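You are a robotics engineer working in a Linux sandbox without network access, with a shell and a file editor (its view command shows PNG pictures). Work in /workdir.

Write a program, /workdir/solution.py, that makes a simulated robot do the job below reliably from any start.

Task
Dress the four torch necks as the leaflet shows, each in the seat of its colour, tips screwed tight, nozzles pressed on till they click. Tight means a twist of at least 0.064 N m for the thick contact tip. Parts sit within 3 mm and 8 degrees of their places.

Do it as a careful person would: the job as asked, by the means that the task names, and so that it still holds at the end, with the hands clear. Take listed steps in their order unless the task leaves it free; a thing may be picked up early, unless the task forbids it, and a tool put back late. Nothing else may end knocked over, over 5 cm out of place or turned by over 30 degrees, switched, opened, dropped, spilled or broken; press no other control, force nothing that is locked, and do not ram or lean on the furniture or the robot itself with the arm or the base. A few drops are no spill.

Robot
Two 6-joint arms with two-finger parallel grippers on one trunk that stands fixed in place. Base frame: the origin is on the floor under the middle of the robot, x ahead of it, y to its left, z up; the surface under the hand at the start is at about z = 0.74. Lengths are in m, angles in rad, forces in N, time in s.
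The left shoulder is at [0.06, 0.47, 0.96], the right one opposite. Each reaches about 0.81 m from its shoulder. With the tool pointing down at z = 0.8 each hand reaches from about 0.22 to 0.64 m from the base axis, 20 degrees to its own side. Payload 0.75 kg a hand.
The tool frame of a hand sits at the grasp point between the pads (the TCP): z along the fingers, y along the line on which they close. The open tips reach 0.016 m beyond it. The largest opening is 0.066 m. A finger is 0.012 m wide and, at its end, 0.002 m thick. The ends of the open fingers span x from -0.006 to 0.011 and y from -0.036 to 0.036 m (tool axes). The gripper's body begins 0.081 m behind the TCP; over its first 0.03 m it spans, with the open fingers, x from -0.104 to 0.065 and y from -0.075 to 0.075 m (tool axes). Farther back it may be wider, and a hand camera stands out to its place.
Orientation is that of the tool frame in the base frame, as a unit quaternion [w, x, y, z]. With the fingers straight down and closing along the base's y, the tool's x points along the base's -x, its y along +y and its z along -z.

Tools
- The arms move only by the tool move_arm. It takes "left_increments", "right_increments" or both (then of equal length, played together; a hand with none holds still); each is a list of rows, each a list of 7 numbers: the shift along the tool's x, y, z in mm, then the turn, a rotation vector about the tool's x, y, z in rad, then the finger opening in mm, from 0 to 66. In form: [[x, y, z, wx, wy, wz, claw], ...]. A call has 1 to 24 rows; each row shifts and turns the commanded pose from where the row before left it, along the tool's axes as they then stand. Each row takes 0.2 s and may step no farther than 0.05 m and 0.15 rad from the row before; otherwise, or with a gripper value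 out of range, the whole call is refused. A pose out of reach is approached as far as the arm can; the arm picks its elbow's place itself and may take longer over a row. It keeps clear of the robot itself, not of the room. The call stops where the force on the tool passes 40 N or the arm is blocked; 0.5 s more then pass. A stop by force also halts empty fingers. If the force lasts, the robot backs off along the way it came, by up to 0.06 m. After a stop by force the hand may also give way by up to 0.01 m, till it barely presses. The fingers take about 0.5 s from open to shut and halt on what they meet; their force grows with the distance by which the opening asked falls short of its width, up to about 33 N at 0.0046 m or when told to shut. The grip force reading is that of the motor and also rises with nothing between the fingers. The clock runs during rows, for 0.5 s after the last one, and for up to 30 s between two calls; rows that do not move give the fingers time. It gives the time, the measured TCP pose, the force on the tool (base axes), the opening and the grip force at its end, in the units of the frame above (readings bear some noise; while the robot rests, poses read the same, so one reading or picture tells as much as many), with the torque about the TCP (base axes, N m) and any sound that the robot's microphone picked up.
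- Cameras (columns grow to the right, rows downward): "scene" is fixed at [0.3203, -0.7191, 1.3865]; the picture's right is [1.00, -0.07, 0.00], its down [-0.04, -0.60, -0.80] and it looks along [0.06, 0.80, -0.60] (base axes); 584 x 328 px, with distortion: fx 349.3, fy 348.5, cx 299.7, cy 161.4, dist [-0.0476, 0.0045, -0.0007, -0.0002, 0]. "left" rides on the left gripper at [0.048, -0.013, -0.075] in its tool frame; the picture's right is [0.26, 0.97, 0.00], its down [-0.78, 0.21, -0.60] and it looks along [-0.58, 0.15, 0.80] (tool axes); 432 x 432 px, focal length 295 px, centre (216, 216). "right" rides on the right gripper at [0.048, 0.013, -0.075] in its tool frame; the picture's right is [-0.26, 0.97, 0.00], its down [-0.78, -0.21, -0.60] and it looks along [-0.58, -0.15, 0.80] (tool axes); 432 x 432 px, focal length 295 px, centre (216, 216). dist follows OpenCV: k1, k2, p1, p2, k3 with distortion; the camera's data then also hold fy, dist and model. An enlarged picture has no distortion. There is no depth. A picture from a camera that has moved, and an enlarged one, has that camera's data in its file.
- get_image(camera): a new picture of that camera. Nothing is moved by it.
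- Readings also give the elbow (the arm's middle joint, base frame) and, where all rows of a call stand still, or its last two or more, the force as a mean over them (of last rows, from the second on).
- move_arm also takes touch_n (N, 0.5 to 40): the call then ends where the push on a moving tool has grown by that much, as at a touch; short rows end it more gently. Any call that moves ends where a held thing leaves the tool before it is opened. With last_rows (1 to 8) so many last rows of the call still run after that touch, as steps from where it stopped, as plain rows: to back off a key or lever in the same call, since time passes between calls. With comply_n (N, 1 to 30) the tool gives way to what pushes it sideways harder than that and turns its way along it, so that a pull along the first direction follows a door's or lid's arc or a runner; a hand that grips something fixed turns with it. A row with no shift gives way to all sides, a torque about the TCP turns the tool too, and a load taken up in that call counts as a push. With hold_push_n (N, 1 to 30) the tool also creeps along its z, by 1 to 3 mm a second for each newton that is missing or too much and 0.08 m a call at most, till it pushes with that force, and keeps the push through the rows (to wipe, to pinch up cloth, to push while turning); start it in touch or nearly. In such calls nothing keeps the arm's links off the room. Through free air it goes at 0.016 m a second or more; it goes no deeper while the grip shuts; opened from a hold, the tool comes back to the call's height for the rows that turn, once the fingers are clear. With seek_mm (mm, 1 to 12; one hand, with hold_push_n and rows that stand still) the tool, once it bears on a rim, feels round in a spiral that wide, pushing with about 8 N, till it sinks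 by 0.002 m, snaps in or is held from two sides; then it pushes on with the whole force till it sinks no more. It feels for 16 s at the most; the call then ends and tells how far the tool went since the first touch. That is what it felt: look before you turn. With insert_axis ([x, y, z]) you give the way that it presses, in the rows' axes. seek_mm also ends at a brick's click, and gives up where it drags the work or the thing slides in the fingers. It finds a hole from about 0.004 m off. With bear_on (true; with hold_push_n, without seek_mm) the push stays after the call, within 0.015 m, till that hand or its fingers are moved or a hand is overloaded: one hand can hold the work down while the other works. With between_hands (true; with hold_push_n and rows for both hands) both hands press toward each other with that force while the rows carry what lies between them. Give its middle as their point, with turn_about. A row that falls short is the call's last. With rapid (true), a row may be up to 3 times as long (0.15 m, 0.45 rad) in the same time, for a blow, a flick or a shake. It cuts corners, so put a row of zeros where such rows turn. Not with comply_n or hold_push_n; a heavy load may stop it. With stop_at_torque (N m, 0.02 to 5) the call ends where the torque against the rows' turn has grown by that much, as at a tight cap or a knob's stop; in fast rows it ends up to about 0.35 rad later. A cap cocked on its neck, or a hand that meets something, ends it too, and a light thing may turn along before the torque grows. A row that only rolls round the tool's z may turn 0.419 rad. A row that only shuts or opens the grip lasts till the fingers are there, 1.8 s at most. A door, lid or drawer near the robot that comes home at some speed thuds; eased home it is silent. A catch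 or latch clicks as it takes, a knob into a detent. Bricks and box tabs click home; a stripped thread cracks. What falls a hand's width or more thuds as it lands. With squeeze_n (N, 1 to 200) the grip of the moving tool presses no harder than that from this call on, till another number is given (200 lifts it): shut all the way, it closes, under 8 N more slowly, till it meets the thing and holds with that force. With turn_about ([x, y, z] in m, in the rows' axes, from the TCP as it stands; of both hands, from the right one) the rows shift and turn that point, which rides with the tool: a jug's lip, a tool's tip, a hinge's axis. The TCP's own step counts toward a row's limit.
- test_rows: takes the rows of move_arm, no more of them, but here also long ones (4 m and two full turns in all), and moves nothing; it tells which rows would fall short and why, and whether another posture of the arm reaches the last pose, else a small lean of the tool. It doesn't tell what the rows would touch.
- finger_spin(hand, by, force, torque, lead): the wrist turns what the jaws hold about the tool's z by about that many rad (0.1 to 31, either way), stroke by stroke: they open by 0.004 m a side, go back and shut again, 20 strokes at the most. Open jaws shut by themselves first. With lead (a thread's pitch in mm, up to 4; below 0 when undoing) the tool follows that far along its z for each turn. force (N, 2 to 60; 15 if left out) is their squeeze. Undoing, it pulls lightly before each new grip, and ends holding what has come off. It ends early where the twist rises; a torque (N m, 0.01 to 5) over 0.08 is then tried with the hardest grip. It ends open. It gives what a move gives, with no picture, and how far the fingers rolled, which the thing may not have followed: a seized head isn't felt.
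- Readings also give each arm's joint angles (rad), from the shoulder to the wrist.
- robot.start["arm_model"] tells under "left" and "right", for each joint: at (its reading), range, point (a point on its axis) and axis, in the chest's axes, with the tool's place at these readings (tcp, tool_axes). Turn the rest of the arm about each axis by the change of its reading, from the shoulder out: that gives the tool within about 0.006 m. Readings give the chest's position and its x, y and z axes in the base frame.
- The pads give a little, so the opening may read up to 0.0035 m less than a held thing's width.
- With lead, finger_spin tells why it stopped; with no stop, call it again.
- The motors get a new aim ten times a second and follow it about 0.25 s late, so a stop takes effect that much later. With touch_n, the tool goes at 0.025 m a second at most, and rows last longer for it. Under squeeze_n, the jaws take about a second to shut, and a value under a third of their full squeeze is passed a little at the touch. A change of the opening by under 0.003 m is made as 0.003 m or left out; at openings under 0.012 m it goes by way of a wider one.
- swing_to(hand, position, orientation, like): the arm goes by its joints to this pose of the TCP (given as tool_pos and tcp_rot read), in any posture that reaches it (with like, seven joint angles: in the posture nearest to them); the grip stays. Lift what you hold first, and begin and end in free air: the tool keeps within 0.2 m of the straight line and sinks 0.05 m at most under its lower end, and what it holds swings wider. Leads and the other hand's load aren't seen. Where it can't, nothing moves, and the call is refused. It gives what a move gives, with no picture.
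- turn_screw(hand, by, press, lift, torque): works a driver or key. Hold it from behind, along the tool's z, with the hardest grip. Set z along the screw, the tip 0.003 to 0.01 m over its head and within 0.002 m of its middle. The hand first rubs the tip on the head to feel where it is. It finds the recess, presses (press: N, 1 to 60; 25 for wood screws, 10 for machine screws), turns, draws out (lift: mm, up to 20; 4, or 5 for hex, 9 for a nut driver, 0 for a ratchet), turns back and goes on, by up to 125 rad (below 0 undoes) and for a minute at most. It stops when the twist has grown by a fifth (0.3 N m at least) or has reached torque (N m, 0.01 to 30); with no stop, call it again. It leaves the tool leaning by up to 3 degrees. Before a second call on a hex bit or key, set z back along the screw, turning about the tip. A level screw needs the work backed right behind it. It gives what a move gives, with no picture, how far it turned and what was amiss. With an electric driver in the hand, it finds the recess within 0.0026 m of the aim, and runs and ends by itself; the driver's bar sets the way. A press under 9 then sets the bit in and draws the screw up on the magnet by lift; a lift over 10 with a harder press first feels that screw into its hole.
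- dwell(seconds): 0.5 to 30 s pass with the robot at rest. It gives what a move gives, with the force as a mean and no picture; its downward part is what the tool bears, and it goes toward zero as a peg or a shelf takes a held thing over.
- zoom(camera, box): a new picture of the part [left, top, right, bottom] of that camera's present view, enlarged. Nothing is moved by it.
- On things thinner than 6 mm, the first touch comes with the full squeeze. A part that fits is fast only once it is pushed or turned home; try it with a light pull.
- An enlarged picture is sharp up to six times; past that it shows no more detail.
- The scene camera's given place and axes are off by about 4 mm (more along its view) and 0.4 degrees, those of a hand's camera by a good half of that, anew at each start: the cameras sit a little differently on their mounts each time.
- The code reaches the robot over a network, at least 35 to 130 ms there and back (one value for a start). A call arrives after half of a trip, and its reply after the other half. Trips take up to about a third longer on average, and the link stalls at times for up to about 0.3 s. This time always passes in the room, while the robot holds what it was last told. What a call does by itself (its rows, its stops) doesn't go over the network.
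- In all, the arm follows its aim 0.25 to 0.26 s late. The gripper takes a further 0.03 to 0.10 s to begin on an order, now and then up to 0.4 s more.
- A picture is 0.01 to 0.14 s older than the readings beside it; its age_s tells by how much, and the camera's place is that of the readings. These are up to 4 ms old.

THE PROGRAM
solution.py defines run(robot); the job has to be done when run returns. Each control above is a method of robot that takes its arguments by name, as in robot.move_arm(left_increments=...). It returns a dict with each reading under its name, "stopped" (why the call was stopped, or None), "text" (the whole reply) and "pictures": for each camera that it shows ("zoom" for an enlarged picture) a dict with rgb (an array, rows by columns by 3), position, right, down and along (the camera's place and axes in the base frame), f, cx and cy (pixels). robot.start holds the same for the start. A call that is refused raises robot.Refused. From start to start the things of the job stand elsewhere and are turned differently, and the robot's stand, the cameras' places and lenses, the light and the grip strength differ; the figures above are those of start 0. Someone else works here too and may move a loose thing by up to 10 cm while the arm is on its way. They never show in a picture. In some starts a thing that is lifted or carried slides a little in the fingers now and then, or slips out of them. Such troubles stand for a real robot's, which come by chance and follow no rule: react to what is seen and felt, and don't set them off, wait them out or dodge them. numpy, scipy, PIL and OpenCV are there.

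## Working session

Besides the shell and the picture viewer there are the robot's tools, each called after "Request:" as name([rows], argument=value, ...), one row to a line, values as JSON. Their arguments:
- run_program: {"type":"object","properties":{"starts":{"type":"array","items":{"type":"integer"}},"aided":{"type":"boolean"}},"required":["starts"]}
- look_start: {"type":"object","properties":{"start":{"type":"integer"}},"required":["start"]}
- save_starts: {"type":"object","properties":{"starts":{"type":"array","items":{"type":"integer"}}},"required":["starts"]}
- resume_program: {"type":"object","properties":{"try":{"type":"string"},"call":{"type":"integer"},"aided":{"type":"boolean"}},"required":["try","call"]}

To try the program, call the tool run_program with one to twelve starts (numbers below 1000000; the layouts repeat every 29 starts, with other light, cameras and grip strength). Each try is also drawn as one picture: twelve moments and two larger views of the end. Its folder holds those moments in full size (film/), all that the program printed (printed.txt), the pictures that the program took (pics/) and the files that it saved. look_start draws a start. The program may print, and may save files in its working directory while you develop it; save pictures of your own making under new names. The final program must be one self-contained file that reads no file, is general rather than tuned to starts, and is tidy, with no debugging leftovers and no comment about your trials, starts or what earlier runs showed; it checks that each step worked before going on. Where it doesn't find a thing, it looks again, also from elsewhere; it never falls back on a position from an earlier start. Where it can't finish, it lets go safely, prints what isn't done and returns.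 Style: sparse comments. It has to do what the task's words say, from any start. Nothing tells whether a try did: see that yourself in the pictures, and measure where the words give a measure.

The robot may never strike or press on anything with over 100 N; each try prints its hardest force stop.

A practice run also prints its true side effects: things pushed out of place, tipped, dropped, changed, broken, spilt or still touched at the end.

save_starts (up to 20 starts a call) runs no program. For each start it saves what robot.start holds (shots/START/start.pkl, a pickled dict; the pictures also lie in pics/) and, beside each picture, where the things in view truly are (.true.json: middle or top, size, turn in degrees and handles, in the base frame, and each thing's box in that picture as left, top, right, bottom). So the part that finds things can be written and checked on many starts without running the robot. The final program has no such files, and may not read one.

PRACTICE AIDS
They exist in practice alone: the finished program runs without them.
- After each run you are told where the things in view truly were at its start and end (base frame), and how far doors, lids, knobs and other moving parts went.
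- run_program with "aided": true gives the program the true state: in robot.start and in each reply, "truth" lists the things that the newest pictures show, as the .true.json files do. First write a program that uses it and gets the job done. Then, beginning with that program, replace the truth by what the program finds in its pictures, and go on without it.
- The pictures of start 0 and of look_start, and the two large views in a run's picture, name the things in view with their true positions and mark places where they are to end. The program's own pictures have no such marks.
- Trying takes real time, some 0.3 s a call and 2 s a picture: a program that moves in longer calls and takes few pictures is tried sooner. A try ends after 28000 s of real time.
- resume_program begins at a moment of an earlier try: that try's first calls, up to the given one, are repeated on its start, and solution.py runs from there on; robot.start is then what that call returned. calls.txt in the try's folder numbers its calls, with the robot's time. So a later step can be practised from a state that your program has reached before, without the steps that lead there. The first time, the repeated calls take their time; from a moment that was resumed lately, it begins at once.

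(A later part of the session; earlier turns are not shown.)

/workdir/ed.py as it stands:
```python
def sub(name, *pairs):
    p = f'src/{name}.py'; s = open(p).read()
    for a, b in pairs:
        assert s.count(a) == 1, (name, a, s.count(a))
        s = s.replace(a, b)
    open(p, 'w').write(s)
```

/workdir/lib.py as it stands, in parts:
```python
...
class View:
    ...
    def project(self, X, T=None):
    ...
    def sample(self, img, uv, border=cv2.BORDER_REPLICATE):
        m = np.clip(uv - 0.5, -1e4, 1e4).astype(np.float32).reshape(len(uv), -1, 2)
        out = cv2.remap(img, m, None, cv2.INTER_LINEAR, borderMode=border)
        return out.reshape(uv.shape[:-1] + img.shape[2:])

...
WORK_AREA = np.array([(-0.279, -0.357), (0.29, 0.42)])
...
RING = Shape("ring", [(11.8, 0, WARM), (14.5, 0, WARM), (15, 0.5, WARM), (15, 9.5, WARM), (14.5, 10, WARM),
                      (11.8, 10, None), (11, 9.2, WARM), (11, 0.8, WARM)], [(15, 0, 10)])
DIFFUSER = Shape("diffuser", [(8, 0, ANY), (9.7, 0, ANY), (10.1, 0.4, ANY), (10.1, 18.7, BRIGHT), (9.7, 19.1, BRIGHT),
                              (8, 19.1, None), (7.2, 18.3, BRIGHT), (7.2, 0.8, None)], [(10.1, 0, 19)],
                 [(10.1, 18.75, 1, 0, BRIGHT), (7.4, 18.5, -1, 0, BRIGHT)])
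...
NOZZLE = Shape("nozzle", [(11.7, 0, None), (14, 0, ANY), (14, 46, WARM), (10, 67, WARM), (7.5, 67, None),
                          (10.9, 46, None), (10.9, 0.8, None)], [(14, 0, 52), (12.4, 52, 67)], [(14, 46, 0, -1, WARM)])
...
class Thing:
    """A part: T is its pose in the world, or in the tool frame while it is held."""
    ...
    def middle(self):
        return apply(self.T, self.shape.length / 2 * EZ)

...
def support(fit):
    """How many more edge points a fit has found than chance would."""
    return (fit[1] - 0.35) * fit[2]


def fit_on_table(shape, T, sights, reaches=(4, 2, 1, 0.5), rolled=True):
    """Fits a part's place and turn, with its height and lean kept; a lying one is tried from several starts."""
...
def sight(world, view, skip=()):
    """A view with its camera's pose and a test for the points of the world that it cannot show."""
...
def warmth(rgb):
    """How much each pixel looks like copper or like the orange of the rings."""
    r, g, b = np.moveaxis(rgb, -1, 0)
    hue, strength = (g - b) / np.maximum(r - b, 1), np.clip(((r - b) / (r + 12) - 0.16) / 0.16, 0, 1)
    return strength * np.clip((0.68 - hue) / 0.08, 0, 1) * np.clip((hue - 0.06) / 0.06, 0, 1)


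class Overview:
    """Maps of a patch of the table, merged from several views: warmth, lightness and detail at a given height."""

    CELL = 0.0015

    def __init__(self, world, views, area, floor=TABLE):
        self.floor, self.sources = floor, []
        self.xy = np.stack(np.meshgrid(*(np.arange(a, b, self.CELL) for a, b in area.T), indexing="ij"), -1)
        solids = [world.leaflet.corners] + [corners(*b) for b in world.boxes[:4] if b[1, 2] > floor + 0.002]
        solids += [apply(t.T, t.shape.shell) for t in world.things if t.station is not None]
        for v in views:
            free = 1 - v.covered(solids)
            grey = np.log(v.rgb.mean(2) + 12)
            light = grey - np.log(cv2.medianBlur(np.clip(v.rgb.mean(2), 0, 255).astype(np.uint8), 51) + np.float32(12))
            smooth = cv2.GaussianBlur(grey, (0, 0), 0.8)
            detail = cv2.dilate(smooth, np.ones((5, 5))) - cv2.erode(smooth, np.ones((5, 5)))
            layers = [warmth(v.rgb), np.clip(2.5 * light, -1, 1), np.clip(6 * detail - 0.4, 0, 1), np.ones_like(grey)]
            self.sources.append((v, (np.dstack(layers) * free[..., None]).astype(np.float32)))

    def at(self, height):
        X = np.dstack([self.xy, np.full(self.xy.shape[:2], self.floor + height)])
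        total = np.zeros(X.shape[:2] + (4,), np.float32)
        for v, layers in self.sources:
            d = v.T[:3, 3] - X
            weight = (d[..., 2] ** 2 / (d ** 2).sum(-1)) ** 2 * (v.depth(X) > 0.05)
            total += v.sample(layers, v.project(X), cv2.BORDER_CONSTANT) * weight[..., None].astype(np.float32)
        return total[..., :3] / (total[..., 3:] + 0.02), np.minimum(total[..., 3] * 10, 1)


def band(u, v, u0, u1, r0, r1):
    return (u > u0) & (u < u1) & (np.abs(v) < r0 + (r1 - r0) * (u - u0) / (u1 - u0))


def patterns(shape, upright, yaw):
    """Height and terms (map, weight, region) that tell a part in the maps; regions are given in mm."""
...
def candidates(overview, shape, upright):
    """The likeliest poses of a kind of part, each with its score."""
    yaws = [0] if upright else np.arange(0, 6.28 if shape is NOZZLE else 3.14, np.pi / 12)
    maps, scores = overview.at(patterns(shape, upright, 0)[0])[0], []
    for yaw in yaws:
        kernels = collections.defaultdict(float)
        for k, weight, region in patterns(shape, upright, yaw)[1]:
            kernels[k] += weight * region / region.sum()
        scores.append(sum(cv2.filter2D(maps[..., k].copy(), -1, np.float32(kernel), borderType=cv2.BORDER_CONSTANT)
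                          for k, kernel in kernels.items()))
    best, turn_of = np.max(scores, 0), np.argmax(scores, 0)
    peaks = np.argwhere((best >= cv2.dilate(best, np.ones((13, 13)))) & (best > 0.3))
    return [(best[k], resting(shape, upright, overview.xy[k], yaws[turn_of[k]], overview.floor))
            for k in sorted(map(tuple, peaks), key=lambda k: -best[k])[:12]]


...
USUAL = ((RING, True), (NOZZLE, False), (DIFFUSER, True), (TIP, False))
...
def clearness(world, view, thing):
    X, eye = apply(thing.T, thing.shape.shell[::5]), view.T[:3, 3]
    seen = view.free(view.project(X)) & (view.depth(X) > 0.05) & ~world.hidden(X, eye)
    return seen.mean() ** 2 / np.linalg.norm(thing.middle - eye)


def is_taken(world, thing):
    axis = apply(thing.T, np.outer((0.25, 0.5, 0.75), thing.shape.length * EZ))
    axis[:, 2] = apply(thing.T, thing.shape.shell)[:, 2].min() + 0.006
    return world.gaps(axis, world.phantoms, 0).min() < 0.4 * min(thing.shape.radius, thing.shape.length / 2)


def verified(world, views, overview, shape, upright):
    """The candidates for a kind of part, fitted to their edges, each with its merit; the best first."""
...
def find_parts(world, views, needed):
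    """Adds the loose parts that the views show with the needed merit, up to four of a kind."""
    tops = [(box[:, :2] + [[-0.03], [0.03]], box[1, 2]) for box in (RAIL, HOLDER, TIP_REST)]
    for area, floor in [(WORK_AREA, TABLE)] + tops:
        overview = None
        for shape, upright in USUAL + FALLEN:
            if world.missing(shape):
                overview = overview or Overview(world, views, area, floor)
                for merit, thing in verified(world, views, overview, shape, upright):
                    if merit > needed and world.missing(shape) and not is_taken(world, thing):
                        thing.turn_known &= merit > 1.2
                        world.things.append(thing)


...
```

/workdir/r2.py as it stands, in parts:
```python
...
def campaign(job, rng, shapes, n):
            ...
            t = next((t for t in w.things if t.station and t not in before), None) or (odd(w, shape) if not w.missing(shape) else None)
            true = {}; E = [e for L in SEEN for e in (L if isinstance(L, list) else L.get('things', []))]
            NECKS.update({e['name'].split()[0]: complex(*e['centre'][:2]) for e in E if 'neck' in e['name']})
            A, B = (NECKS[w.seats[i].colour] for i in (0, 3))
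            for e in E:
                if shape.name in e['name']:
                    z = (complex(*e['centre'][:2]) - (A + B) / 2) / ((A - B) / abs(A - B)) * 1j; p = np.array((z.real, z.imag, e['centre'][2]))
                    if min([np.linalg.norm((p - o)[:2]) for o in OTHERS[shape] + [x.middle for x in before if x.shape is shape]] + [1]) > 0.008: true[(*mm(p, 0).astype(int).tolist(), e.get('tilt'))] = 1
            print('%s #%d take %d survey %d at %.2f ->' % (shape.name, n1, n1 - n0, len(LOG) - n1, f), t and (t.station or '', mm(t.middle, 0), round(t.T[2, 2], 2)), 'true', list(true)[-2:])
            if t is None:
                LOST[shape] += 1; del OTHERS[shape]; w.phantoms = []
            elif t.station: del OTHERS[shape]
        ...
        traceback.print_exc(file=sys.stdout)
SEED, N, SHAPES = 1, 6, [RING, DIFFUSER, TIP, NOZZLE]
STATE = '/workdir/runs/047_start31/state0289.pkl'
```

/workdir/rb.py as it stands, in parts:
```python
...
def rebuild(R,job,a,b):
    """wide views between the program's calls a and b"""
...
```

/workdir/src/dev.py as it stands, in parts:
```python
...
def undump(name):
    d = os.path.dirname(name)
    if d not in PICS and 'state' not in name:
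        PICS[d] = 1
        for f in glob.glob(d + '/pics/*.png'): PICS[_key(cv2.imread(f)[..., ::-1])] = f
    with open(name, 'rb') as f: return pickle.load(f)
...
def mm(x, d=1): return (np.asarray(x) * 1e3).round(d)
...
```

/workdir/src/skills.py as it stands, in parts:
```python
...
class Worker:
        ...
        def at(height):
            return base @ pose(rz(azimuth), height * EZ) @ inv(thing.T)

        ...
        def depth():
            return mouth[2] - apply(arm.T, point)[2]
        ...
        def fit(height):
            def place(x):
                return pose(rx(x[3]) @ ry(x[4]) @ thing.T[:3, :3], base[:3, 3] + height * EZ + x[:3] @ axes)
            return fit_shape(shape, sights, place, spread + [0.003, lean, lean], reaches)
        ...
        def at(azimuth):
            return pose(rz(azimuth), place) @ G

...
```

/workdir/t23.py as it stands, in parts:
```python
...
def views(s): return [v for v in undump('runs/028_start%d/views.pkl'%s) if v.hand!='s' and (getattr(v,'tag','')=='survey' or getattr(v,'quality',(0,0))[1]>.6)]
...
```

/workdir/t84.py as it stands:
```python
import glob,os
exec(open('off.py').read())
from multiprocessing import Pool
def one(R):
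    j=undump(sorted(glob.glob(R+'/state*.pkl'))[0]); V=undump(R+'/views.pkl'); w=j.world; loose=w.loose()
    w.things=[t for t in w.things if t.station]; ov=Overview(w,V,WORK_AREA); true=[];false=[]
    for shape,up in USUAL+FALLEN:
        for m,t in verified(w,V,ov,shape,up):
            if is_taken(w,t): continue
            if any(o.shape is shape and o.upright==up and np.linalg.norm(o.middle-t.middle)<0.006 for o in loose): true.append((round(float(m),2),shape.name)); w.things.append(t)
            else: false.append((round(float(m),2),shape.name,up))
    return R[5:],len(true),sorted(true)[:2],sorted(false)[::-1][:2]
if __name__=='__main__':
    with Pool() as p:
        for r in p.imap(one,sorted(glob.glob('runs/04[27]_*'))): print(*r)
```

View /workdir/v/a.jpg

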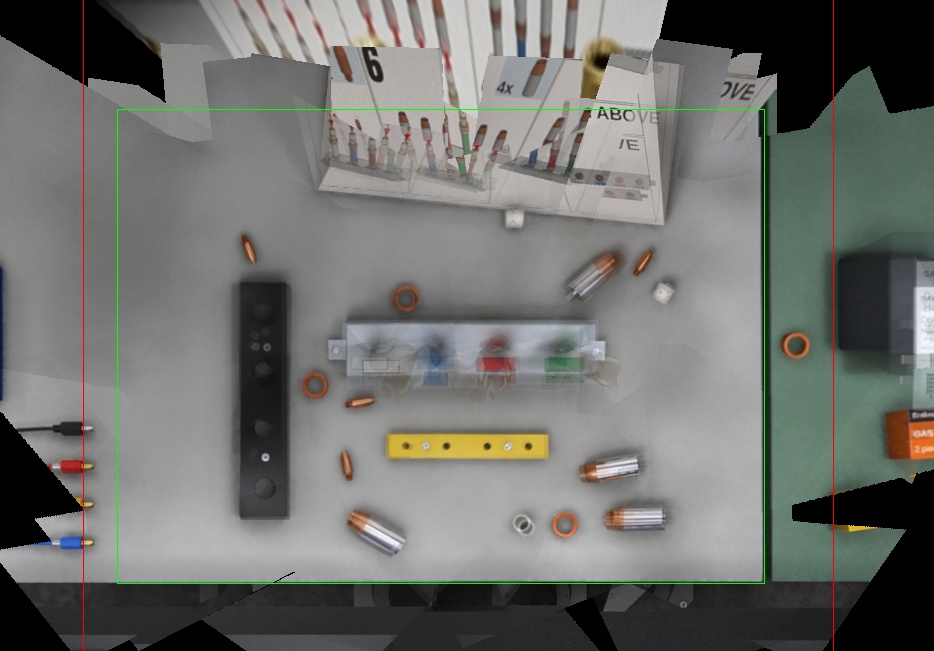

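```bash
cd /workdir && python - <<'E'
from ed import sub
sub('shapes',('WORK_AREA = np.array([(-0.279, -0.357), (0.29, 0.42)])','WORK_AREA = np.array([(-0.279, -0.435), (0.29, 0.435)])'))
sub('plan',('lo, hi = WORK_AREA + ((0.065, 0.045), (-0.045, -0.045))','lo, hi = WORK_AREA + ((0.065, 0.123), (-0.045, -0.06))'))
sub('find',
('''    if shape is NOZZLE and upright:
''','''    if shape is DIFFUSER:
        return 0.012, [(1, 1.1, r < 8), (1, -1.1, (r > 14) & (r < 19)), (0, -1, r < 11)]
    if shape is NOZZLE and upright:
'''),
('''    half, radius = 500 * shape.length, 1e3 * shape.radius
    body, near, far = (band(u, v, -half - d, half + d, radius + d, radius + d) for d in (0, 6, 12))
    return shape.radius, [''','''    body, near, far = (band(u, v, -67 - d, 67 + d, 14 + d, 14 + d) for d in (0, 6, 12))
    return 0.014, ['''))
sub('parts',
('''    starts = [(0, 0, 0), (-0.006, 0, 0), (0.006, 0, 0), (0, 0, -0.2), (0, 0, 0.2), (0, 0, -0.4), (0, 0, 0.4)]
''','''    yaws = (0.4, -0.4, 0.8, -0.8, 1.2, -1.2, 1.6) if shape is DIFFUSER else (-0.2, 0.2, -0.4, 0.4)
    starts = [(0, 0, 0), (-0.006, 0, 0), (0.006, 0, 0)] + [(0, 0, yaw) for yaw in yaws]
'''))
sub('job',('if fit[1] > 0.75 and support(fit) > 65 and not known:','if fit[1] > 0.6 and support(fit) > 70 and not known:'))
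E
./mk r2.py; cat > t89.py <<'E'
exec(open('rb.py').read())
R='runs/053_start31'; j=undump('runs/047_start31/state0289.pkl')
def show(n,a,b,shape,up,X):
    w=undump(sorted(f for f in glob.glob(R+'/f*.pkl') if int(f.split('/f')[1][:4])<=n)[-1])[3]; j.world=w
    V=rebuild(R,j,a,b); w.things=[t for t in w.things if np.linalg.norm(t.middle-X)>0.02]
    ov=Overview(w,V,WORK_AREA)
    print(len(V),[(round(float(m),2),*mm(t.middle[:2],0).astype(int).tolist()) for m,t in verified(w,V,ov,shape,up)][:6])
for b in (865,905): show(918,851,b,DIFFUSER,False,np.array((.069,-.236,.75)))
for b in (631,670): show(683,617,b,DIFFUSER,False,np.array((.155,-.058,.75)))
for b in (1031,1070): show(1083,1017,b,DIFFUSER,False,np.array((-.049,-.034,.75)))
for b in (1136,1176): show(1184,1122,b,DIFFUSER,False,np.array((-.221,.038,.75)))
for b in (435,475): show(490,421,b,RING,True,np.array((.006,-.392,.745)))
E
python t89.py; python t84.py | cut -c1-200
```

```text
7 [(1.71, 69, -236), (1.33, 203, -342), (1.28, -267, -72), (1.24, -266, -340), (1.2, 152, -57), (0.94, -187, -343)]
24 [(1.71, 69, -236), (1.24, 152, -58), (1.19, -267, -343), (0.97, 245, -342), (0.91, -268, -372)]
7 [(1.65, 138, -341), (1.48, 152, -57), (1.36, -267, -72), (1.28, -266, -342), (0.81, -184, -342)]
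24 [(1.42, 152, -57), (1.11, -267, -343), (0.98, -270, -372), (0.91, 206, -342)]
7 [(1.62, 147, -341), (1.56, -50, -34), (1.42, 72, -240), (1.27, -266, -339), (1.26, 152, -57), (1.22, -267, -72)]
24 [(1.75, 70, -236), (1.55, -49, -33), (1.29, 155, -56), (1.13, -267, -343), (1.13, -270, -370), (0.9, 209, -342)]
6 [(1.89, 49, -47), (1.43, -220, 39), (1.38, 157, -56), (1.16, -249, -339), (1.1, 95, -340), (0.91, -268, 62)]
24 [(1.76, 50, -50), (1.43, -220, 38), (1.16, 153, -55), (1.01, 243, -342), (0.92, -268, -372), (0.92, -268, -345)]
7 [(1.58, 6, -392)]
24 [(1.51, 6, -393)]
042_start12 15 [(0.96, 'nozzle'), (1.4, 'nozzle')] [(1.24, 'ring', False), (0.95, 'diffuser', False)]
042_start15 16 [(1.4, 'tip'), (1.47, 'tip')] [(1.57, 'diffuser', False), (1.47, 'diffuser', False)]
042_start17 16 [(1.19, 'diffuser'), (1.45, 'ring')] [(1.13, 'diffuser', False), (0.98, 'diffuser', False)]
042_start19 16 [(1.44, 'nozzle'), (1.44, 'tip')] [(0.84, 'diffuser', False), (0.8, 'diffuser', False)]
042_start29 16 [(1.34, 'nozzle'), (1.36, 'tip')] [(1.69, 'diffuser', False), (1.12, 'diffuser', False)]
042_start30 16 [(1.47, 'ring'), (1.48, 'nozzle')] [(1.38, 'diffuser', False), (1.15, 'diffuser', False)]
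042_start33 16 [(1.28, 'nozzle'), (1.45, 'tip')] [(1.1, 'diffuser', False), (0.78, 'diffuser', False)]
042_start34 16 [(1.38, 'tip'), (1.42, 'nozzle')] [(1.06, 'diffuser', False), (1.05, 'diffuser', False)]
042_start36 16 [(1.28, 'nozzle'), (1.45, 'tip')] [(1.25, 'diffuser', False), (1.09, 'diffuser', False)]
042_start42 16 [(1.31, 'nozzle'), (1.37, 'tip')] [(0.89, 'diffuser', False), (0.79, 'diffuser', False)]
042_start45 16 [(1.13, 'nozzle'), (1.31, 'nozzle')] [(1.17, 'nozzle', True), (1.05, 'diffuser', False)]
042_start6 16 [(1.43, 'nozzle'), (1.47, 'tip')] [(1.18, 'diffuser', False), (1.16, 'diffuser', False)]
047_start31 16 [(1.2, 'nozzle'), (1.45, 'tip')] [(1.09, 'diffuser', False), (0.99, 'diffuser', False)]
047_start32 16 [(1.46, 'tip'), (1.48, 'nozzle')] [(1.14, 'diffuser', False), (0.99, 'diffuser', False)]
047_start35 16 [(1.37, 'nozzle'), (1.42, 'nozzle')] [(1.34, 'diffuser', False), (1.1, 'diffuser', False)]
047_start37 16 [(1.26, 'nozzle'), (1.4, 'nozzle')] [(1.18, 'diffuser', False), (1.09, 'diffuser', False)]
047_start38 16 [(1.39, 'tip'), (1.44, 'nozzle')] [(0.83, 'diffuser', False), (0.7, 'diffuser', False)]
047_start39 16 [(1.54, 'nozzle'), (1.54, 'tip')] [(1.05, 'diffuser', False), (0.88, 'diffuser', False)]
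047_start40 16 [(1.43, 'tip'), (1.45, 'nozzle')] [(1.27, 'diffuser', False), (1.06, 'diffuser', False)]
047_start41 16 [(1.37, 'tip'), (1.45, 'tip')] [(0.96, 'diffuser', False), (0.68, 'neck', False)]
047_start43 16 [(0.97, 'nozzle'), (1.43, 'ring')] [(1.24, 'diffuser', False), (0.88, 'diffuser', False)]
047_start44 16 [(1.39, 'tip'), (1.53, 'tip')] [(1.25, 'diffuser', False), (1.22, 'diffuser', False)]
047_start46 16 [(1.32, 'nozzle'), (1.38, 'nozzle')] [(1.0, 'diffuser', False), (0.79, 'diffuser', False)]
047_start47 16 [(1.46, 'nozzle'), (1.49, 'tip')] [(1.21, 'diffuser', False), (1.06, 'diffuser', False)]
```

```bash
cd /workdir && cat > t91.py <<'E'
exec(open('rb.py').read())
from multiprocessing import Pool
def ver(world,views,ov,shape,up):
    out=[]
    for score,T in candidates(ov,shape,up):
        thing=Thing(shape,T)
        if not is_taken(world,thing):
            best=sorted(views,key=lambda v:-clearness(world,v,thing))[:3]
            P,share,n=fit_on_table(shape,T,[sight(world,v) for v in best],(4,2,1.5),False)
            out.append((round(float(score),2),round(float(share),2),int(n),*mm(Thing(shape,P).middle[:2],0).astype(int).tolist()))
    return sorted(out,key=lambda o:-o[0]-o[1])
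R='runs/053_start31'
def a(c):
    n,a,b,X=c; j=undump('runs/047_start31/state0289.pkl')
    w=undump(sorted(f for f in glob.glob(R+'/f*.pkl') if int(f.split('/f')[1][:4])<=n)[-1])[3]; j.world=w
    V=rebuild(R,j,a,b); w.things=[t for t in w.things if np.linalg.norm(t.middle-X)>0.02]
    return ver(w,V,Overview(w,V,WORK_AREA),DIFFUSER,False)[:5]
def b(R):
    j=undump(sorted(glob.glob(R+'/state*.pkl'))[0]); V=undump(R+'/views.pkl'); w=j.world
    return ver(w,V,Overview(w,V,WORK_AREA),DIFFUSER,False)[:3]
if __name__=='__main__':
    with Pool() as p:
        for r in p.imap(a,[(n,s,s+d,np.array(X)) for n,s,X in ((918,851,(.069,-.236,.75)),(1083,1017,(-.049,-.034,.75)),(1184,1122,(-.221,.038,.75))) for d in (14,54)]): print(r)
        for r in p.imap(b,sorted(glob.glob('runs/04[27]_*'))[::2]): print(r)
E
python t91.py
```

```text
[(1.07, 0.64, 200, 69, -236), (0.84, 0.52, 141, 152, -57), (1.06, 0.27, 48, 203, -339), (1.03, 0.25, 51, -265, -73), (0.99, 0.25, 65, -261, -340)]
[(1.1, 0.61, 298, 69, -236), (0.91, 0.48, 215, 152, -58), (0.95, 0.24, 204, -264, -342), (0.78, 0.19, 122, 242, -340), (0.65, 0.26, 114, -263, -374)]
[(1.17, 0.45, 29, 147, -341), (1.11, 0.45, 163, -50, -34), (1.06, 0.36, 104, 72, -239), (0.82, 0.58, 141, 152, -57), (1.0, 0.27, 59, -261, -339)]
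[(1.06, 0.69, 256, 70, -236), (1.14, 0.41, 257, -49, -33), (0.93, 0.52, 256, 155, -56), (1.03, 0.1, 105, -267, -343), (0.77, 0.36, 95, -269, -374)]
[(1.18, 0.71, 86, 49, -47), (1.01, 0.52, 137, 157, -56), (1.03, 0.4, 130, -220, 39), (0.91, 0.24, 49, -246, -338), (0.76, 0.34, 50, 95, -338)]
[(1.25, 0.51, 258, 50, -50), (1.08, 0.35, 307, -221, 38), (0.93, 0.38, 229, 153, -56), (0.84, 0.17, 101, 248, -340), (0.64, 0.28, 116, -263, -374)]
[(0.86, 0.09, 125, -239, -346), (0.7, 0.09, 115, -266, -326), (0.5, 0.16, 97, -62, 294)]
[(0.88, 0.25, 138, 49, -348), (0.87, 0.12, 137, -269, -344), (0.59, 0.15, 138, -267, -369)]
[(1.28, 0.41, 76, -197, -340), (0.99, 0.14, 132, -263, -334), (0.82, 0.18, 112, 198, -343)]
[(0.94, 0.17, 109, -267, -336), (0.65, 0.13, 123, 195, -341), (0.64, 0.12, 145, -186, -340)]
[(1.1, 0.14, 97, -264, -329), (0.62, 0.48, 65, 272, -326), (0.83, 0.15, 134, 184, -341)]
[(0.89, 0.16, 178, -265, 116), (0.7, 0.33, 40, 106, -330), (0.81, 0.07, 121, -269, -322)]
[(0.9, 0.19, 91, -263, -326), (0.83, 0.16, 121, 195, -341), (0.74, 0.1, 126, -232, -342)]
[(1.08, 0.26, 112, -263, -340), (0.81, 0.28, 92, -264, -371), (0.85, 0.15, 84, 169, -341)]
[(0.75, 0.08, 107, -266, -340), (0.54, 0.16, 95, -267, -370), (0.53, 0.15, 202, -91, -340)]
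[(0.98, 0.29, 89, 49, -340), (0.92, 0.14, 79, -264, -339), (0.84, 0.17, 163, -267, 174)]
[(1.09, 0.15, 123, -265, -341), (0.64, 0.29, 114, 51, -342), (0.61, 0.21, 116, -266, -368)]
[(0.9, 0.1, 118, -265, -331), (0.7, 0.09, 132, -191, -345), (0.5, 0.2, 157, -47, -339)]
```

```bash
cd /workdir && python - <<'E'
from ed import sub
sub('find',
('''warmth, lightness and detail at a given height."""''','''warmth, lightness, detail and bright spots."""'''),
('''            layers = [warmth(v.rgb), np.clip(2.5 * light, -1, 1), np.clip(6 * detail - 0.4, 0, 1), np.ones_like(grey)]
            self.sources.append((v, (np.dstack(layers) * free[..., None]).astype(np.float32)))
''','''            spots = cv2.morphologyEx(smooth, cv2.MORPH_TOPHAT, np.ones((35, 35)))
            layers = np.dstack([warmth(v.rgb), 2.5 * light, np.maximum(6 * detail - 0.4, 0), 3 * spots])
            self.sources.append((v, np.float32(np.clip(layers, -1, 1) * free[..., None]), np.float32(free)))
'''),
('''        total = np.zeros(X.shape[:2] + (4,), np.float32)
        for v, layers in self.sources:
            d = v.T[:3, 3] - X
            weight = (d[..., 2] ** 2 / (d ** 2).sum(-1)) ** 2 * (v.depth(X) > 0.05)
            total += v.sample(layers, v.project(X), cv2.BORDER_CONSTANT) * weight[..., None].astype(np.float32)
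        return total[..., :3] / (total[..., 3:] + 0.02), np.minimum(total[..., 3] * 10, 1)
''','''        total, weights = 0, 0.02
        for v, layers, free in self.sources:
            d, uv = v.T[:3, 3] - X, v.project(X)
            weight = np.float32((d[..., 2] ** 2 / (d ** 2).sum(-1)) ** 2 * (v.depth(X) > 0.05))
            total = total + v.sample(layers, uv, cv2.BORDER_CONSTANT) * weight[..., None]
            weights = weights + v.sample(free, uv, cv2.BORDER_CONSTANT) * weight
        return total / weights[..., None]
'''),
('overview.at(patterns(shape, upright, 0)[0])[0], []','overview.at(patterns(shape, upright, 0)[0]), []'),
('[(1, 1.1, r < 8), (1, -1.1, (r > 14) & (r < 19)), (0, -1, r < 11)]','[(3, 1.1, r < 8), (3, -1.1, (r > 14) & (r < 19)), (0, -1, r < 11)]'))
E
./mk r2.py; python t91.py
```

```text
[(0.9, 0.64, 200, 69, -236), (0.87, 0.48, 141, 156, -57), (0.84, 0.24, 51, -266, -73), (0.85, 0.19, 47, -185, -364), (0.69, 0.28, 53, 200, -339)]
[(0.88, 0.61, 298, 69, -236), (0.91, 0.47, 215, 156, -58), (0.67, 0.52, 29, 272, -357), (0.87, 0.12, 96, -267, 198), (0.66, 0.28, 114, -263, -374)]
[(0.88, 0.58, 140, 152, -57), (0.93, 0.4, 163, -50, -34), (0.89, 0.36, 104, 72, -239), (0.69, 0.42, 31, 145, -341), (0.88, 0.22, 73, -264, -73)]
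[(0.96, 0.53, 279, -49, -34), (0.94, 0.43, 235, 152, -57), (0.88, 0.42, 259, 70, -236), (0.83, 0.26, 96, 215, -364), (0.87, 0.16, 161, -267, 200)]
[(1.05, 0.71, 86, 49, -47), (0.94, 0.42, 131, -220, 40), (0.87, 0.42, 139, 158, -53), (0.66, 0.38, 52, 103, -194), (0.61, 0.42, 36, 103, -131)]
[(1.06, 0.52, 236, 49, -49), (0.96, 0.35, 307, -221, 38), (0.86, 0.4, 229, 153, -56), (0.7, 0.3, 115, -264, -374), (0.75, 0.19, 90, -199, -374)]
[(0.62, 0.35, 95, -51, 283), (0.58, 0.35, 102, -25, 283), (0.64, 0.2, 153, -190, 208)]
[(0.72, 0.35, 97, -29, 284), (0.8, 0.24, 169, 57, -349), (0.71, 0.25, 143, -161, -362)]
[(0.65, 0.22, 123, -187, -362), (0.46, 0.41, 58, -202, -340), (0.72, 0.09, 129, -267, -333)]
[(0.54, 0.28, 106, 280, -360), (0.51, 0.25, 107, 252, -360), (0.52, 0.21, 187, 53, 203)]
[(0.61, 0.26, 141, 96, 244), (0.63, 0.21, 117, 196, -368), (0.63, 0.2, 64, -268, -352)]
[(0.77, 0.16, 182, -267, 117), (0.68, 0.14, 138, -39, -372), (0.59, 0.2, 118, -22, -366)]
[(0.61, 0.33, 144, 220, -262), (0.64, 0.23, 88, 282, -363), (0.64, 0.19, 113, 97, 250)]
[(0.84, 0.37, 111, -266, -373), (0.74, 0.21, 113, 138, -370), (0.69, 0.26, 112, -263, -340)]
[(0.6, 0.29, 107, -264, -337), (0.66, 0.2, 169, -187, 203), (0.56, 0.3, 193, -264, -373)]
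[(0.82, 0.25, 108, -261, -339), (0.68, 0.32, 112, -169, -361), (0.67, 0.22, 60, -267, -368)]
[(0.68, 0.39, 127, 29, -367), (0.66, 0.39, 103, 288, 276), (0.57, 0.45, 109, 277, 250)]
[(0.49, 0.34, 141, 21, 155), (0.56, 0.24, 254, -20, -158), (0.49, 0.24, 100, 291, -357)]
```

```bash
cd /workdir && python - <<'E'
from ed import sub
sub('find',
('''warmth, lightness, detail and bright spots."""''','''warmth, lightness and detail at a given height."""'''),
('''            spots = cv2.morphologyEx(smooth, cv2.MORPH_TOPHAT, np.ones((35, 35)))
''',''),
(''', np.maximum(6 * detail - 0.4, 0), 3 * spots])''',''', np.maximum(6 * detail - 0.4, 0)])'''),
('[(3, 1.1, r < 8), (3, -1.1, (r > 14) & (r < 19)), (0, -1, r < 11)]','[(1, 1.5, r < 8), (1, -1.5, band(u, v, 14, 20, 6, 8)), (0, -1, r < 11)]'),
('''    yaws = [0] if upright else np.arange(0, 6.28 if shape is NOZZLE else 3.14, np.pi / 12)
''','''    yaws = [0] if upright else np.arange(0, 6.28 if shape in (NOZZLE, DIFFUSER) else 3.14, np.pi / 12)
'''),
('''    best, turn_of = np.max(scores, 0), np.argmax(scores, 0)
''','''    # A lying diffuser shows no turn in the maps, but is lighter than the table on all sides.
    best, turn_of = np.percentile(scores, 15 if shape is DIFFUSER else 100, 0), np.argmax(scores, 0)
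'''))
E
./mk r2.py; python t91.py
```

```text
[(1.21, 0.58, 278, 69, -236), (1.26, 0.38, 55, -264, -338), (1.3, 0.19, 42, -262, -70), (1.09, 0.22, 46, 200, -337), (0.83, 0.32, 188, 153, -58)]
[(1.33, 0.67, 310, 69, -236), (0.9, 0.49, 252, 154, -58), (0.91, 0.25, 131, -265, -342), (0.84, 0.07, 75, -275, 200), (0.57, 0.23, 114, -265, -374)]
[(1.22, 0.51, 182, -50, -33), (1.26, 0.37, 52, -264, -337), (1.07, 0.38, 106, 72, -239), (1.27, 0.07, 45, -263, -76), (1.19, 0.12, 34, 142, -342)]
[(1.25, 0.62, 310, 70, -236), (1.26, 0.43, 276, -48, -32), (0.93, 0.51, 256, 155, -56), (0.99, 0.21, 126, -265, -340), (0.8, 0.26, 62, -268, -373)]
[(1.2, 0.71, 86, 49, -47), (1.17, 0.42, 132, -220, 40), (1.04, 0.48, 188, 155, -55), (0.91, 0.33, 49, -245, -342), (0.84, 0.2, 80, -264, 60)]
[(1.34, 0.49, 258, 50, -50), (1.2, 0.35, 307, -221, 38), (0.94, 0.45, 220, 153, -58), (0.59, 0.1, 109, 246, -337), (0.59, 0.1, 130, -267, -345)]
[(0.8, 0.14, 115, -263, -328), (0.76, 0.15, 142, -236, -338), (0.56, 0.13, 150, -265, -270)]
[(0.9, 0.12, 133, -269, -344), (0.67, 0.27, 132, 47, -351), (0.56, 0.13, 211, -268, -368)]
[(1.24, 0.47, 34, -197, -338), (1.28, 0.08, 143, -266, -331), (0.95, 0.15, 204, -264, 170)]
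[(1.13, 0.15, 113, -266, -336), (0.5, 0.12, 146, -187, -347), (0.48, 0.11, 117, 195, -341)]
[(1.02, 0.23, 96, -264, -328), (0.88, 0.1, 145, -263, -266), (0.79, 0.14, 95, -264, 426)]
[(1.17, 0.17, 172, -265, 117), (1.01, 0.1, 113, -269, -323), (0.78, 0.16, 124, -270, 302)]
[(0.77, 0.2, 87, -265, -321), (0.66, 0.22, 150, -264, -272), (0.67, 0.15, 116, 188, -342)]
[(1.01, 0.38, 82, -265, -338), (0.89, 0.17, 77, -264, 246), (0.73, 0.3, 63, -265, -371)]
[(0.74, 0.31, 107, -264, -337), (0.49, 0.11, 137, -270, -369), (0.44, 0.13, 143, -264, 301)]
[(0.97, 0.21, 150, -264, 174), (1.03, 0.14, 79, -262, -348), (0.84, 0.25, 57, 54, -337)]
[(1.17, 0.31, 123, -262, -337), (0.82, 0.18, 126, -263, -185), (0.54, 0.25, 122, -270, 249)]
[(1.02, 0.22, 121, -264, -333), (0.63, 0.14, 147, -187, -349), (0.57, 0.11, 82, -270, 230)]
```

```bash
cd /workdir && python - <<'E'
from ed import sub
sub('find',
('''warmth, lightness and detail at a given height."""''','''warmth, local lightness, detail, lightness."""'''),
('''            layers = np.dstack([warmth(v.rgb), 2.5 * light, np.maximum(6 * detail - 0.4, 0)])
''','''            usual = np.percentile(grey[free > 0], 60) if free.any() else 0
            layers = np.dstack([warmth(v.rgb), 2.5 * light, np.maximum(6 * detail - 0.4, 0), 2 * (grey - usual)])
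'''),
('[(1, 1.5, r < 8), (1, -1.5, band(u, v, 14, 20, 6, 8)), (0, -1, r < 11)]','[(3, 1.8, r < 8), (3, -1.8, band(u, v, 14, 20, 6, 8)), (0, -1, r < 11)]'))
E
./mk r2.py; python t91.py
```

```text
[(0.9, 0.58, 278, 69, -236), (0.67, 0.37, 180, 153, -58)]
[(1.09, 0.66, 312, 69, -236), (0.68, 0.49, 252, 154, -58)]
[(0.88, 0.38, 106, 72, -239), (0.73, 0.36, 176, -54, -32), (0.64, 0.36, 163, 154, -59)]
[(0.97, 0.57, 298, 70, -236), (0.72, 0.43, 282, -50, -33), (0.62, 0.51, 256, 155, -56)]
[(1.1, 0.42, 132, -220, 40), (0.78, 0.7, 86, 49, -47), (0.56, 0.5, 186, 156, -55)]
[(1.07, 0.35, 307, -221, 38), (0.82, 0.5, 258, 50, -50), (0.55, 0.34, 234, 154, -55), (0.6, 0.0, 48, -198, -401)]
[]
[]
[(0.67, 0.4, 55, -202, -340)]
[]
[]
[]
[]
[]
[(0.31, 0.09, 90, -220, 349)]
[]
[(0.64, 0.28, 105, 279, 274), (0.4, 0.44, 127, 255, 238), (0.34, 0.47, 121, 282, 245)]
[(0.43, 0.54, 74, 215, -352)]
```

```bash
cd /workdir && python - <<'E'
from ed import sub
sub('find',
('[(3, 1.8, r < 8), (3, -1.8, band(u, v, 14, 20, 6, 8)), (0, -1, r < 11)]','[(3, 2.1, r < 8), (3, -2.1, band(u, v, 14, 20, 6, 8)), (0, -1, r < 11)]'),
('thing.turn_known &= merit > 1.2','thing.turn_known &= merit > 1.2 and (shape, upright) in USUAL'))
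s=open('r2.py').read()
s=s.replace("t and (t.station or '', mm(t.middle, 0), round(t.T[2, 2], 2)), 'true', list(true)[-2:])","t and '%s %s %.1f' % (t.station or '', mm(t.middle, 0).astype(int), t.T[2, 2]), 'true', *list(true)[-2:])")
s=s.replace("047_start31/state0289","047_start32/state0280").replace("SEED, N, SHAPES = 1, 6,","SEED, N, SHAPES = 2, 8,")
open('r2.py','w').write(s)
E
./mk r2.py
```

```text
(no output)
```

Request:
resume_program(try="047_start32", call=280, aided=true)

```text
start 32: the program ran to its end; ended at 2388 s after 994 calls; force stops 0; side effects: tn nozzle0 on the floor; tn nozzle2 on the floor; picture: runs/054_start32/film.png
truly, at the start (base frame, m): white torch neck middle [0.5, 0.265, 0.811], turned -70.0 degrees; insulator ring middle [0.64, 0.127, 0.745], turned 4.0 degrees; gas diffuser middle [0.603, -0.168, 0.749], turned 12.0 degrees; blue torch neck middle [0.36, 0.265, 0.811], turned -125.0 degrees; insulator ring middle [0.507, 0.345, 0.745], turned -32.0 degrees; gas diffuser middle [0.34, -0.291, 0.749], turned 84.0 degrees; red torch neck middle [0.57, 0.265, 0.811], turned -30.0 degrees; insulator ring middle [0.596, 0.201, 0.745], turned 34.0 degrees; gas diffuser middle [0.344, -0.109, 0.749], turned 168.0 degrees; green torch neck middle [0.43, 0.265, 0.811], turned -90.0 degrees; insulator ring middle [0.455, 0.166, 0.745], turned 174.0 degrees; gas diffuser middle [0.461, 0.076, 0.749], turned 106.0 degrees; thick contact tip middle [0.328, 0.072, 0.746], turned 75.0 degrees; wide gas nozzle middle [0.419, -0.147, 0.754], turned 102.0 degrees; thick contact tip middle [0.291, -0.159, 0.746], turned 22.0 degrees; wide gas nozzle middle [0.639, -0.227, 0.754], turned 36.0 degrees
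truly, at the end (base frame, m): white torch neck middle [0.525, 0.128, 0.819], turned -90.0 degrees; insulator ring middle [0.64, 0.127, 0.745], turned 4.0 degrees; gas diffuser middle [0.603, -0.168, 0.749], turned 12.0 degrees; blue torch neck middle [0.525, 0.056, 0.819], turned -90.0 degrees; insulator ring middle [0.507, 0.345, 0.745], turned -32.0 degrees; red torch neck middle [0.525, -0.016, 0.819], turned -90.0 degrees; insulator ring middle [0.596, 0.201, 0.745], turned 34.0 degrees; gas diffuser middle [0.345, -0.107, 0.749], turned 169.0 degrees; green torch neck middle [0.525, -0.088, 0.819], turned 90.0 degrees; insulator ring middle [0.537, 0.012, 0.777], turned -164.0 degrees; gas diffuser middle [0.525, 0.091, 0.781], turned -104.0 degrees; thick contact tip middle [0.551, -0.036, 0.778], turned -41.0 degrees; wide gas nozzle middle [0.82, -0.401, 0.754], turned 136.0 degrees; wide gas nozzle middle [0.295, -0.081, 0.033], turned 72.0 degrees; thick contact tip middle [0.329, 0.224, 0.746], turned 130.0 degrees; leaflet middle [0.807, 0.05, 0.873], turned -85.0 degrees
ring #293 take 13 survey 17 at 0.33 ->  [ 12  -7 776] 1.0 true (12, -8, 777, 0)
setback: the hand has met something
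setback: the hand has met something
setback: the hand has met something
setback: the hand has met something
setback: no ring can be got at
setback: no ring can be got at
setback: no ring can be got at
setback: no ring can be got at
  CANNOT TAKE ring no ring can be got at [ 12.  -7. 776.] #310
diffuser #358 take 16 survey 17 at 0.14 ->  [-70  57 750] 1.0 true (-70, 57, 749, 0)
diffuser #391 take 16 survey 17 at 0.62 ->  [-179 -153  750] 0.0 true (-179, -153, 750, 90)
diffuser #446 take 38 survey 19 at 0.23 ->  [-183  -10  750] 0.0 true (-181, -10, 750, 90)
diffuser #481 take 16 survey 60 at 0.10 ->  [-180   -4  750] 0.0 true (-179, -5, 750, 90)
diffuser #561 take 20 survey 19 at 0.67 ->  [-56  51 750] 1.0 true (-55, 50, 749, 0)
diffuser #590 take 10 survey 18 at 0.58 ->  [-112  158  750] 0.0 true (-112, 157, 750, 90)
diffuser #624 take 16 survey 18 at 0.46 ->  [-87 -26 750] 1.0 true (-87, -27, 749, 180)
diffuser #656 take 14 survey 17 at 0.69 ->  [  0  71 781] 1.0 true (0, 71, 781, 180)
tip #686 take 13 survey 17 at 0.65 ->  [ -52 -110  746] 0.0 true (-53, -110, 746, 90)
tip #720 take 17 survey 17 at 0.97 ->  [ 27 -55 778] 0.0 true (26, -56, 778, 90)
setback: no tip can be got at
setback: no tip can be got at
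setback: no tip can be got at
setback: no tip can be got at
setback: no tip can be got at
setback: no tip can be got at
setback: no tip can be got at
setback: no tip can be got at
  CANNOT TAKE tip no tip can be got at [ 26. -56. 778.] #737
nozzle #752 take 12 survey 21 at 0.42 ->  [-68 117 754] 0.0 true
nozzle #810 take 37 survey 60 at 0.38 -> None true
setback: the nozzle is not where it was seen
nozzle #903 take 33 survey 58 at 0.54 -> None true (-13, -407, 754, 90) (295, -421, 754, 90)
nozzle #1002 take 41 survey 73 at 0.79 -> None true (401, 106, 14, 90) (295, -421, 754, 90)
nozzle #1088 take 13 survey 18 at 0.35 ->  [ 113 -282  754] 0.0 true (401, 106, 14, 90) (295, -421, 754, 90)
nozzle #1119 take 13 survey 17 at 0.50 ->  [ 224 -312  754] 0.0 true (401, 106, 14, 90) (295, -421, 754, 90)
setback: the nozzle is not where it was seen
nozzle #1200 take 64 survey 74 at 0.71 -> None true (401, 106, 14, 90) (295, -421, 754, 90)
```

```bash
cd /workdir && wc -l src/*.py && cat mk && cat r1.py && ls runs | tail -20
```

```text
   251 src/arm.py
    69 src/bench.py
   156 src/dev.py
   221 src/find.py
   335 src/job.py
   161 src/kin.py
   151 src/parts.py
   334 src/plan.py
   184 src/shapes.py
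   450 src/skills.py
   185 src/view.py
   131 src/world.py
  2628 total
#!/bin/bash
cd /workdir
S=""; for m in kin view shapes world arm bench parts find plan skills job; do [ -f src/$m.py ] && S="$S src/$m.py"; done
cat $S src/dev.py > lib.py
cat lib.py "$@" > solution.py; python -m py_compile solution.py

_run = run
def run(robot):
    try:
        if robot.start['clock'] > 1:
            job = resumed(robot, STATE); Job.get_bearings = lambda s: None
            PREP(job)
            _persist = Job.persist
            def stage_done(s, step, shape=None):
                name = getattr(step, '__name__', 'part')
                if name == '<lambda>' or name == 'clear_corners' and any(s.world.stack(t) for t in s.world.seats): return
                if shape and name != 'review' and sum(t.shape is shape and t.home for t in s.world.things) == 4: return
                _persist(s, step, shape)
                if shape is not None and shape.name == UNTIL: raise Setback('enough')
            Job.persist = stage_done
            try: job.work()
            except Setback as e: print('giving up', e)
            job.wind_up(); job.report()
        else:
            _run(robot)
    except Exception:
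        traceback.print_exc(file=sys.stdout)
    print('cpu %.0f' % time.process_time(), 'calls', len(LOG))
def PREP(job):
    job.trouble = 'x'; job.busy.resync(); job.busy.cmd = job.busy.q
UNTIL = 'ring'
STATE = '/workdir/runs/047_start35/state0428.pkl'
046_start34
047_start31
047_start32
047_start35
047_start37
047_start38
047_start39
047_start40
047_start41
047_start43
047_start44
047_start46
047_start47
048_start35
049_start35
050_start35
051_start35
052_start35
053_start31
054_start32
```

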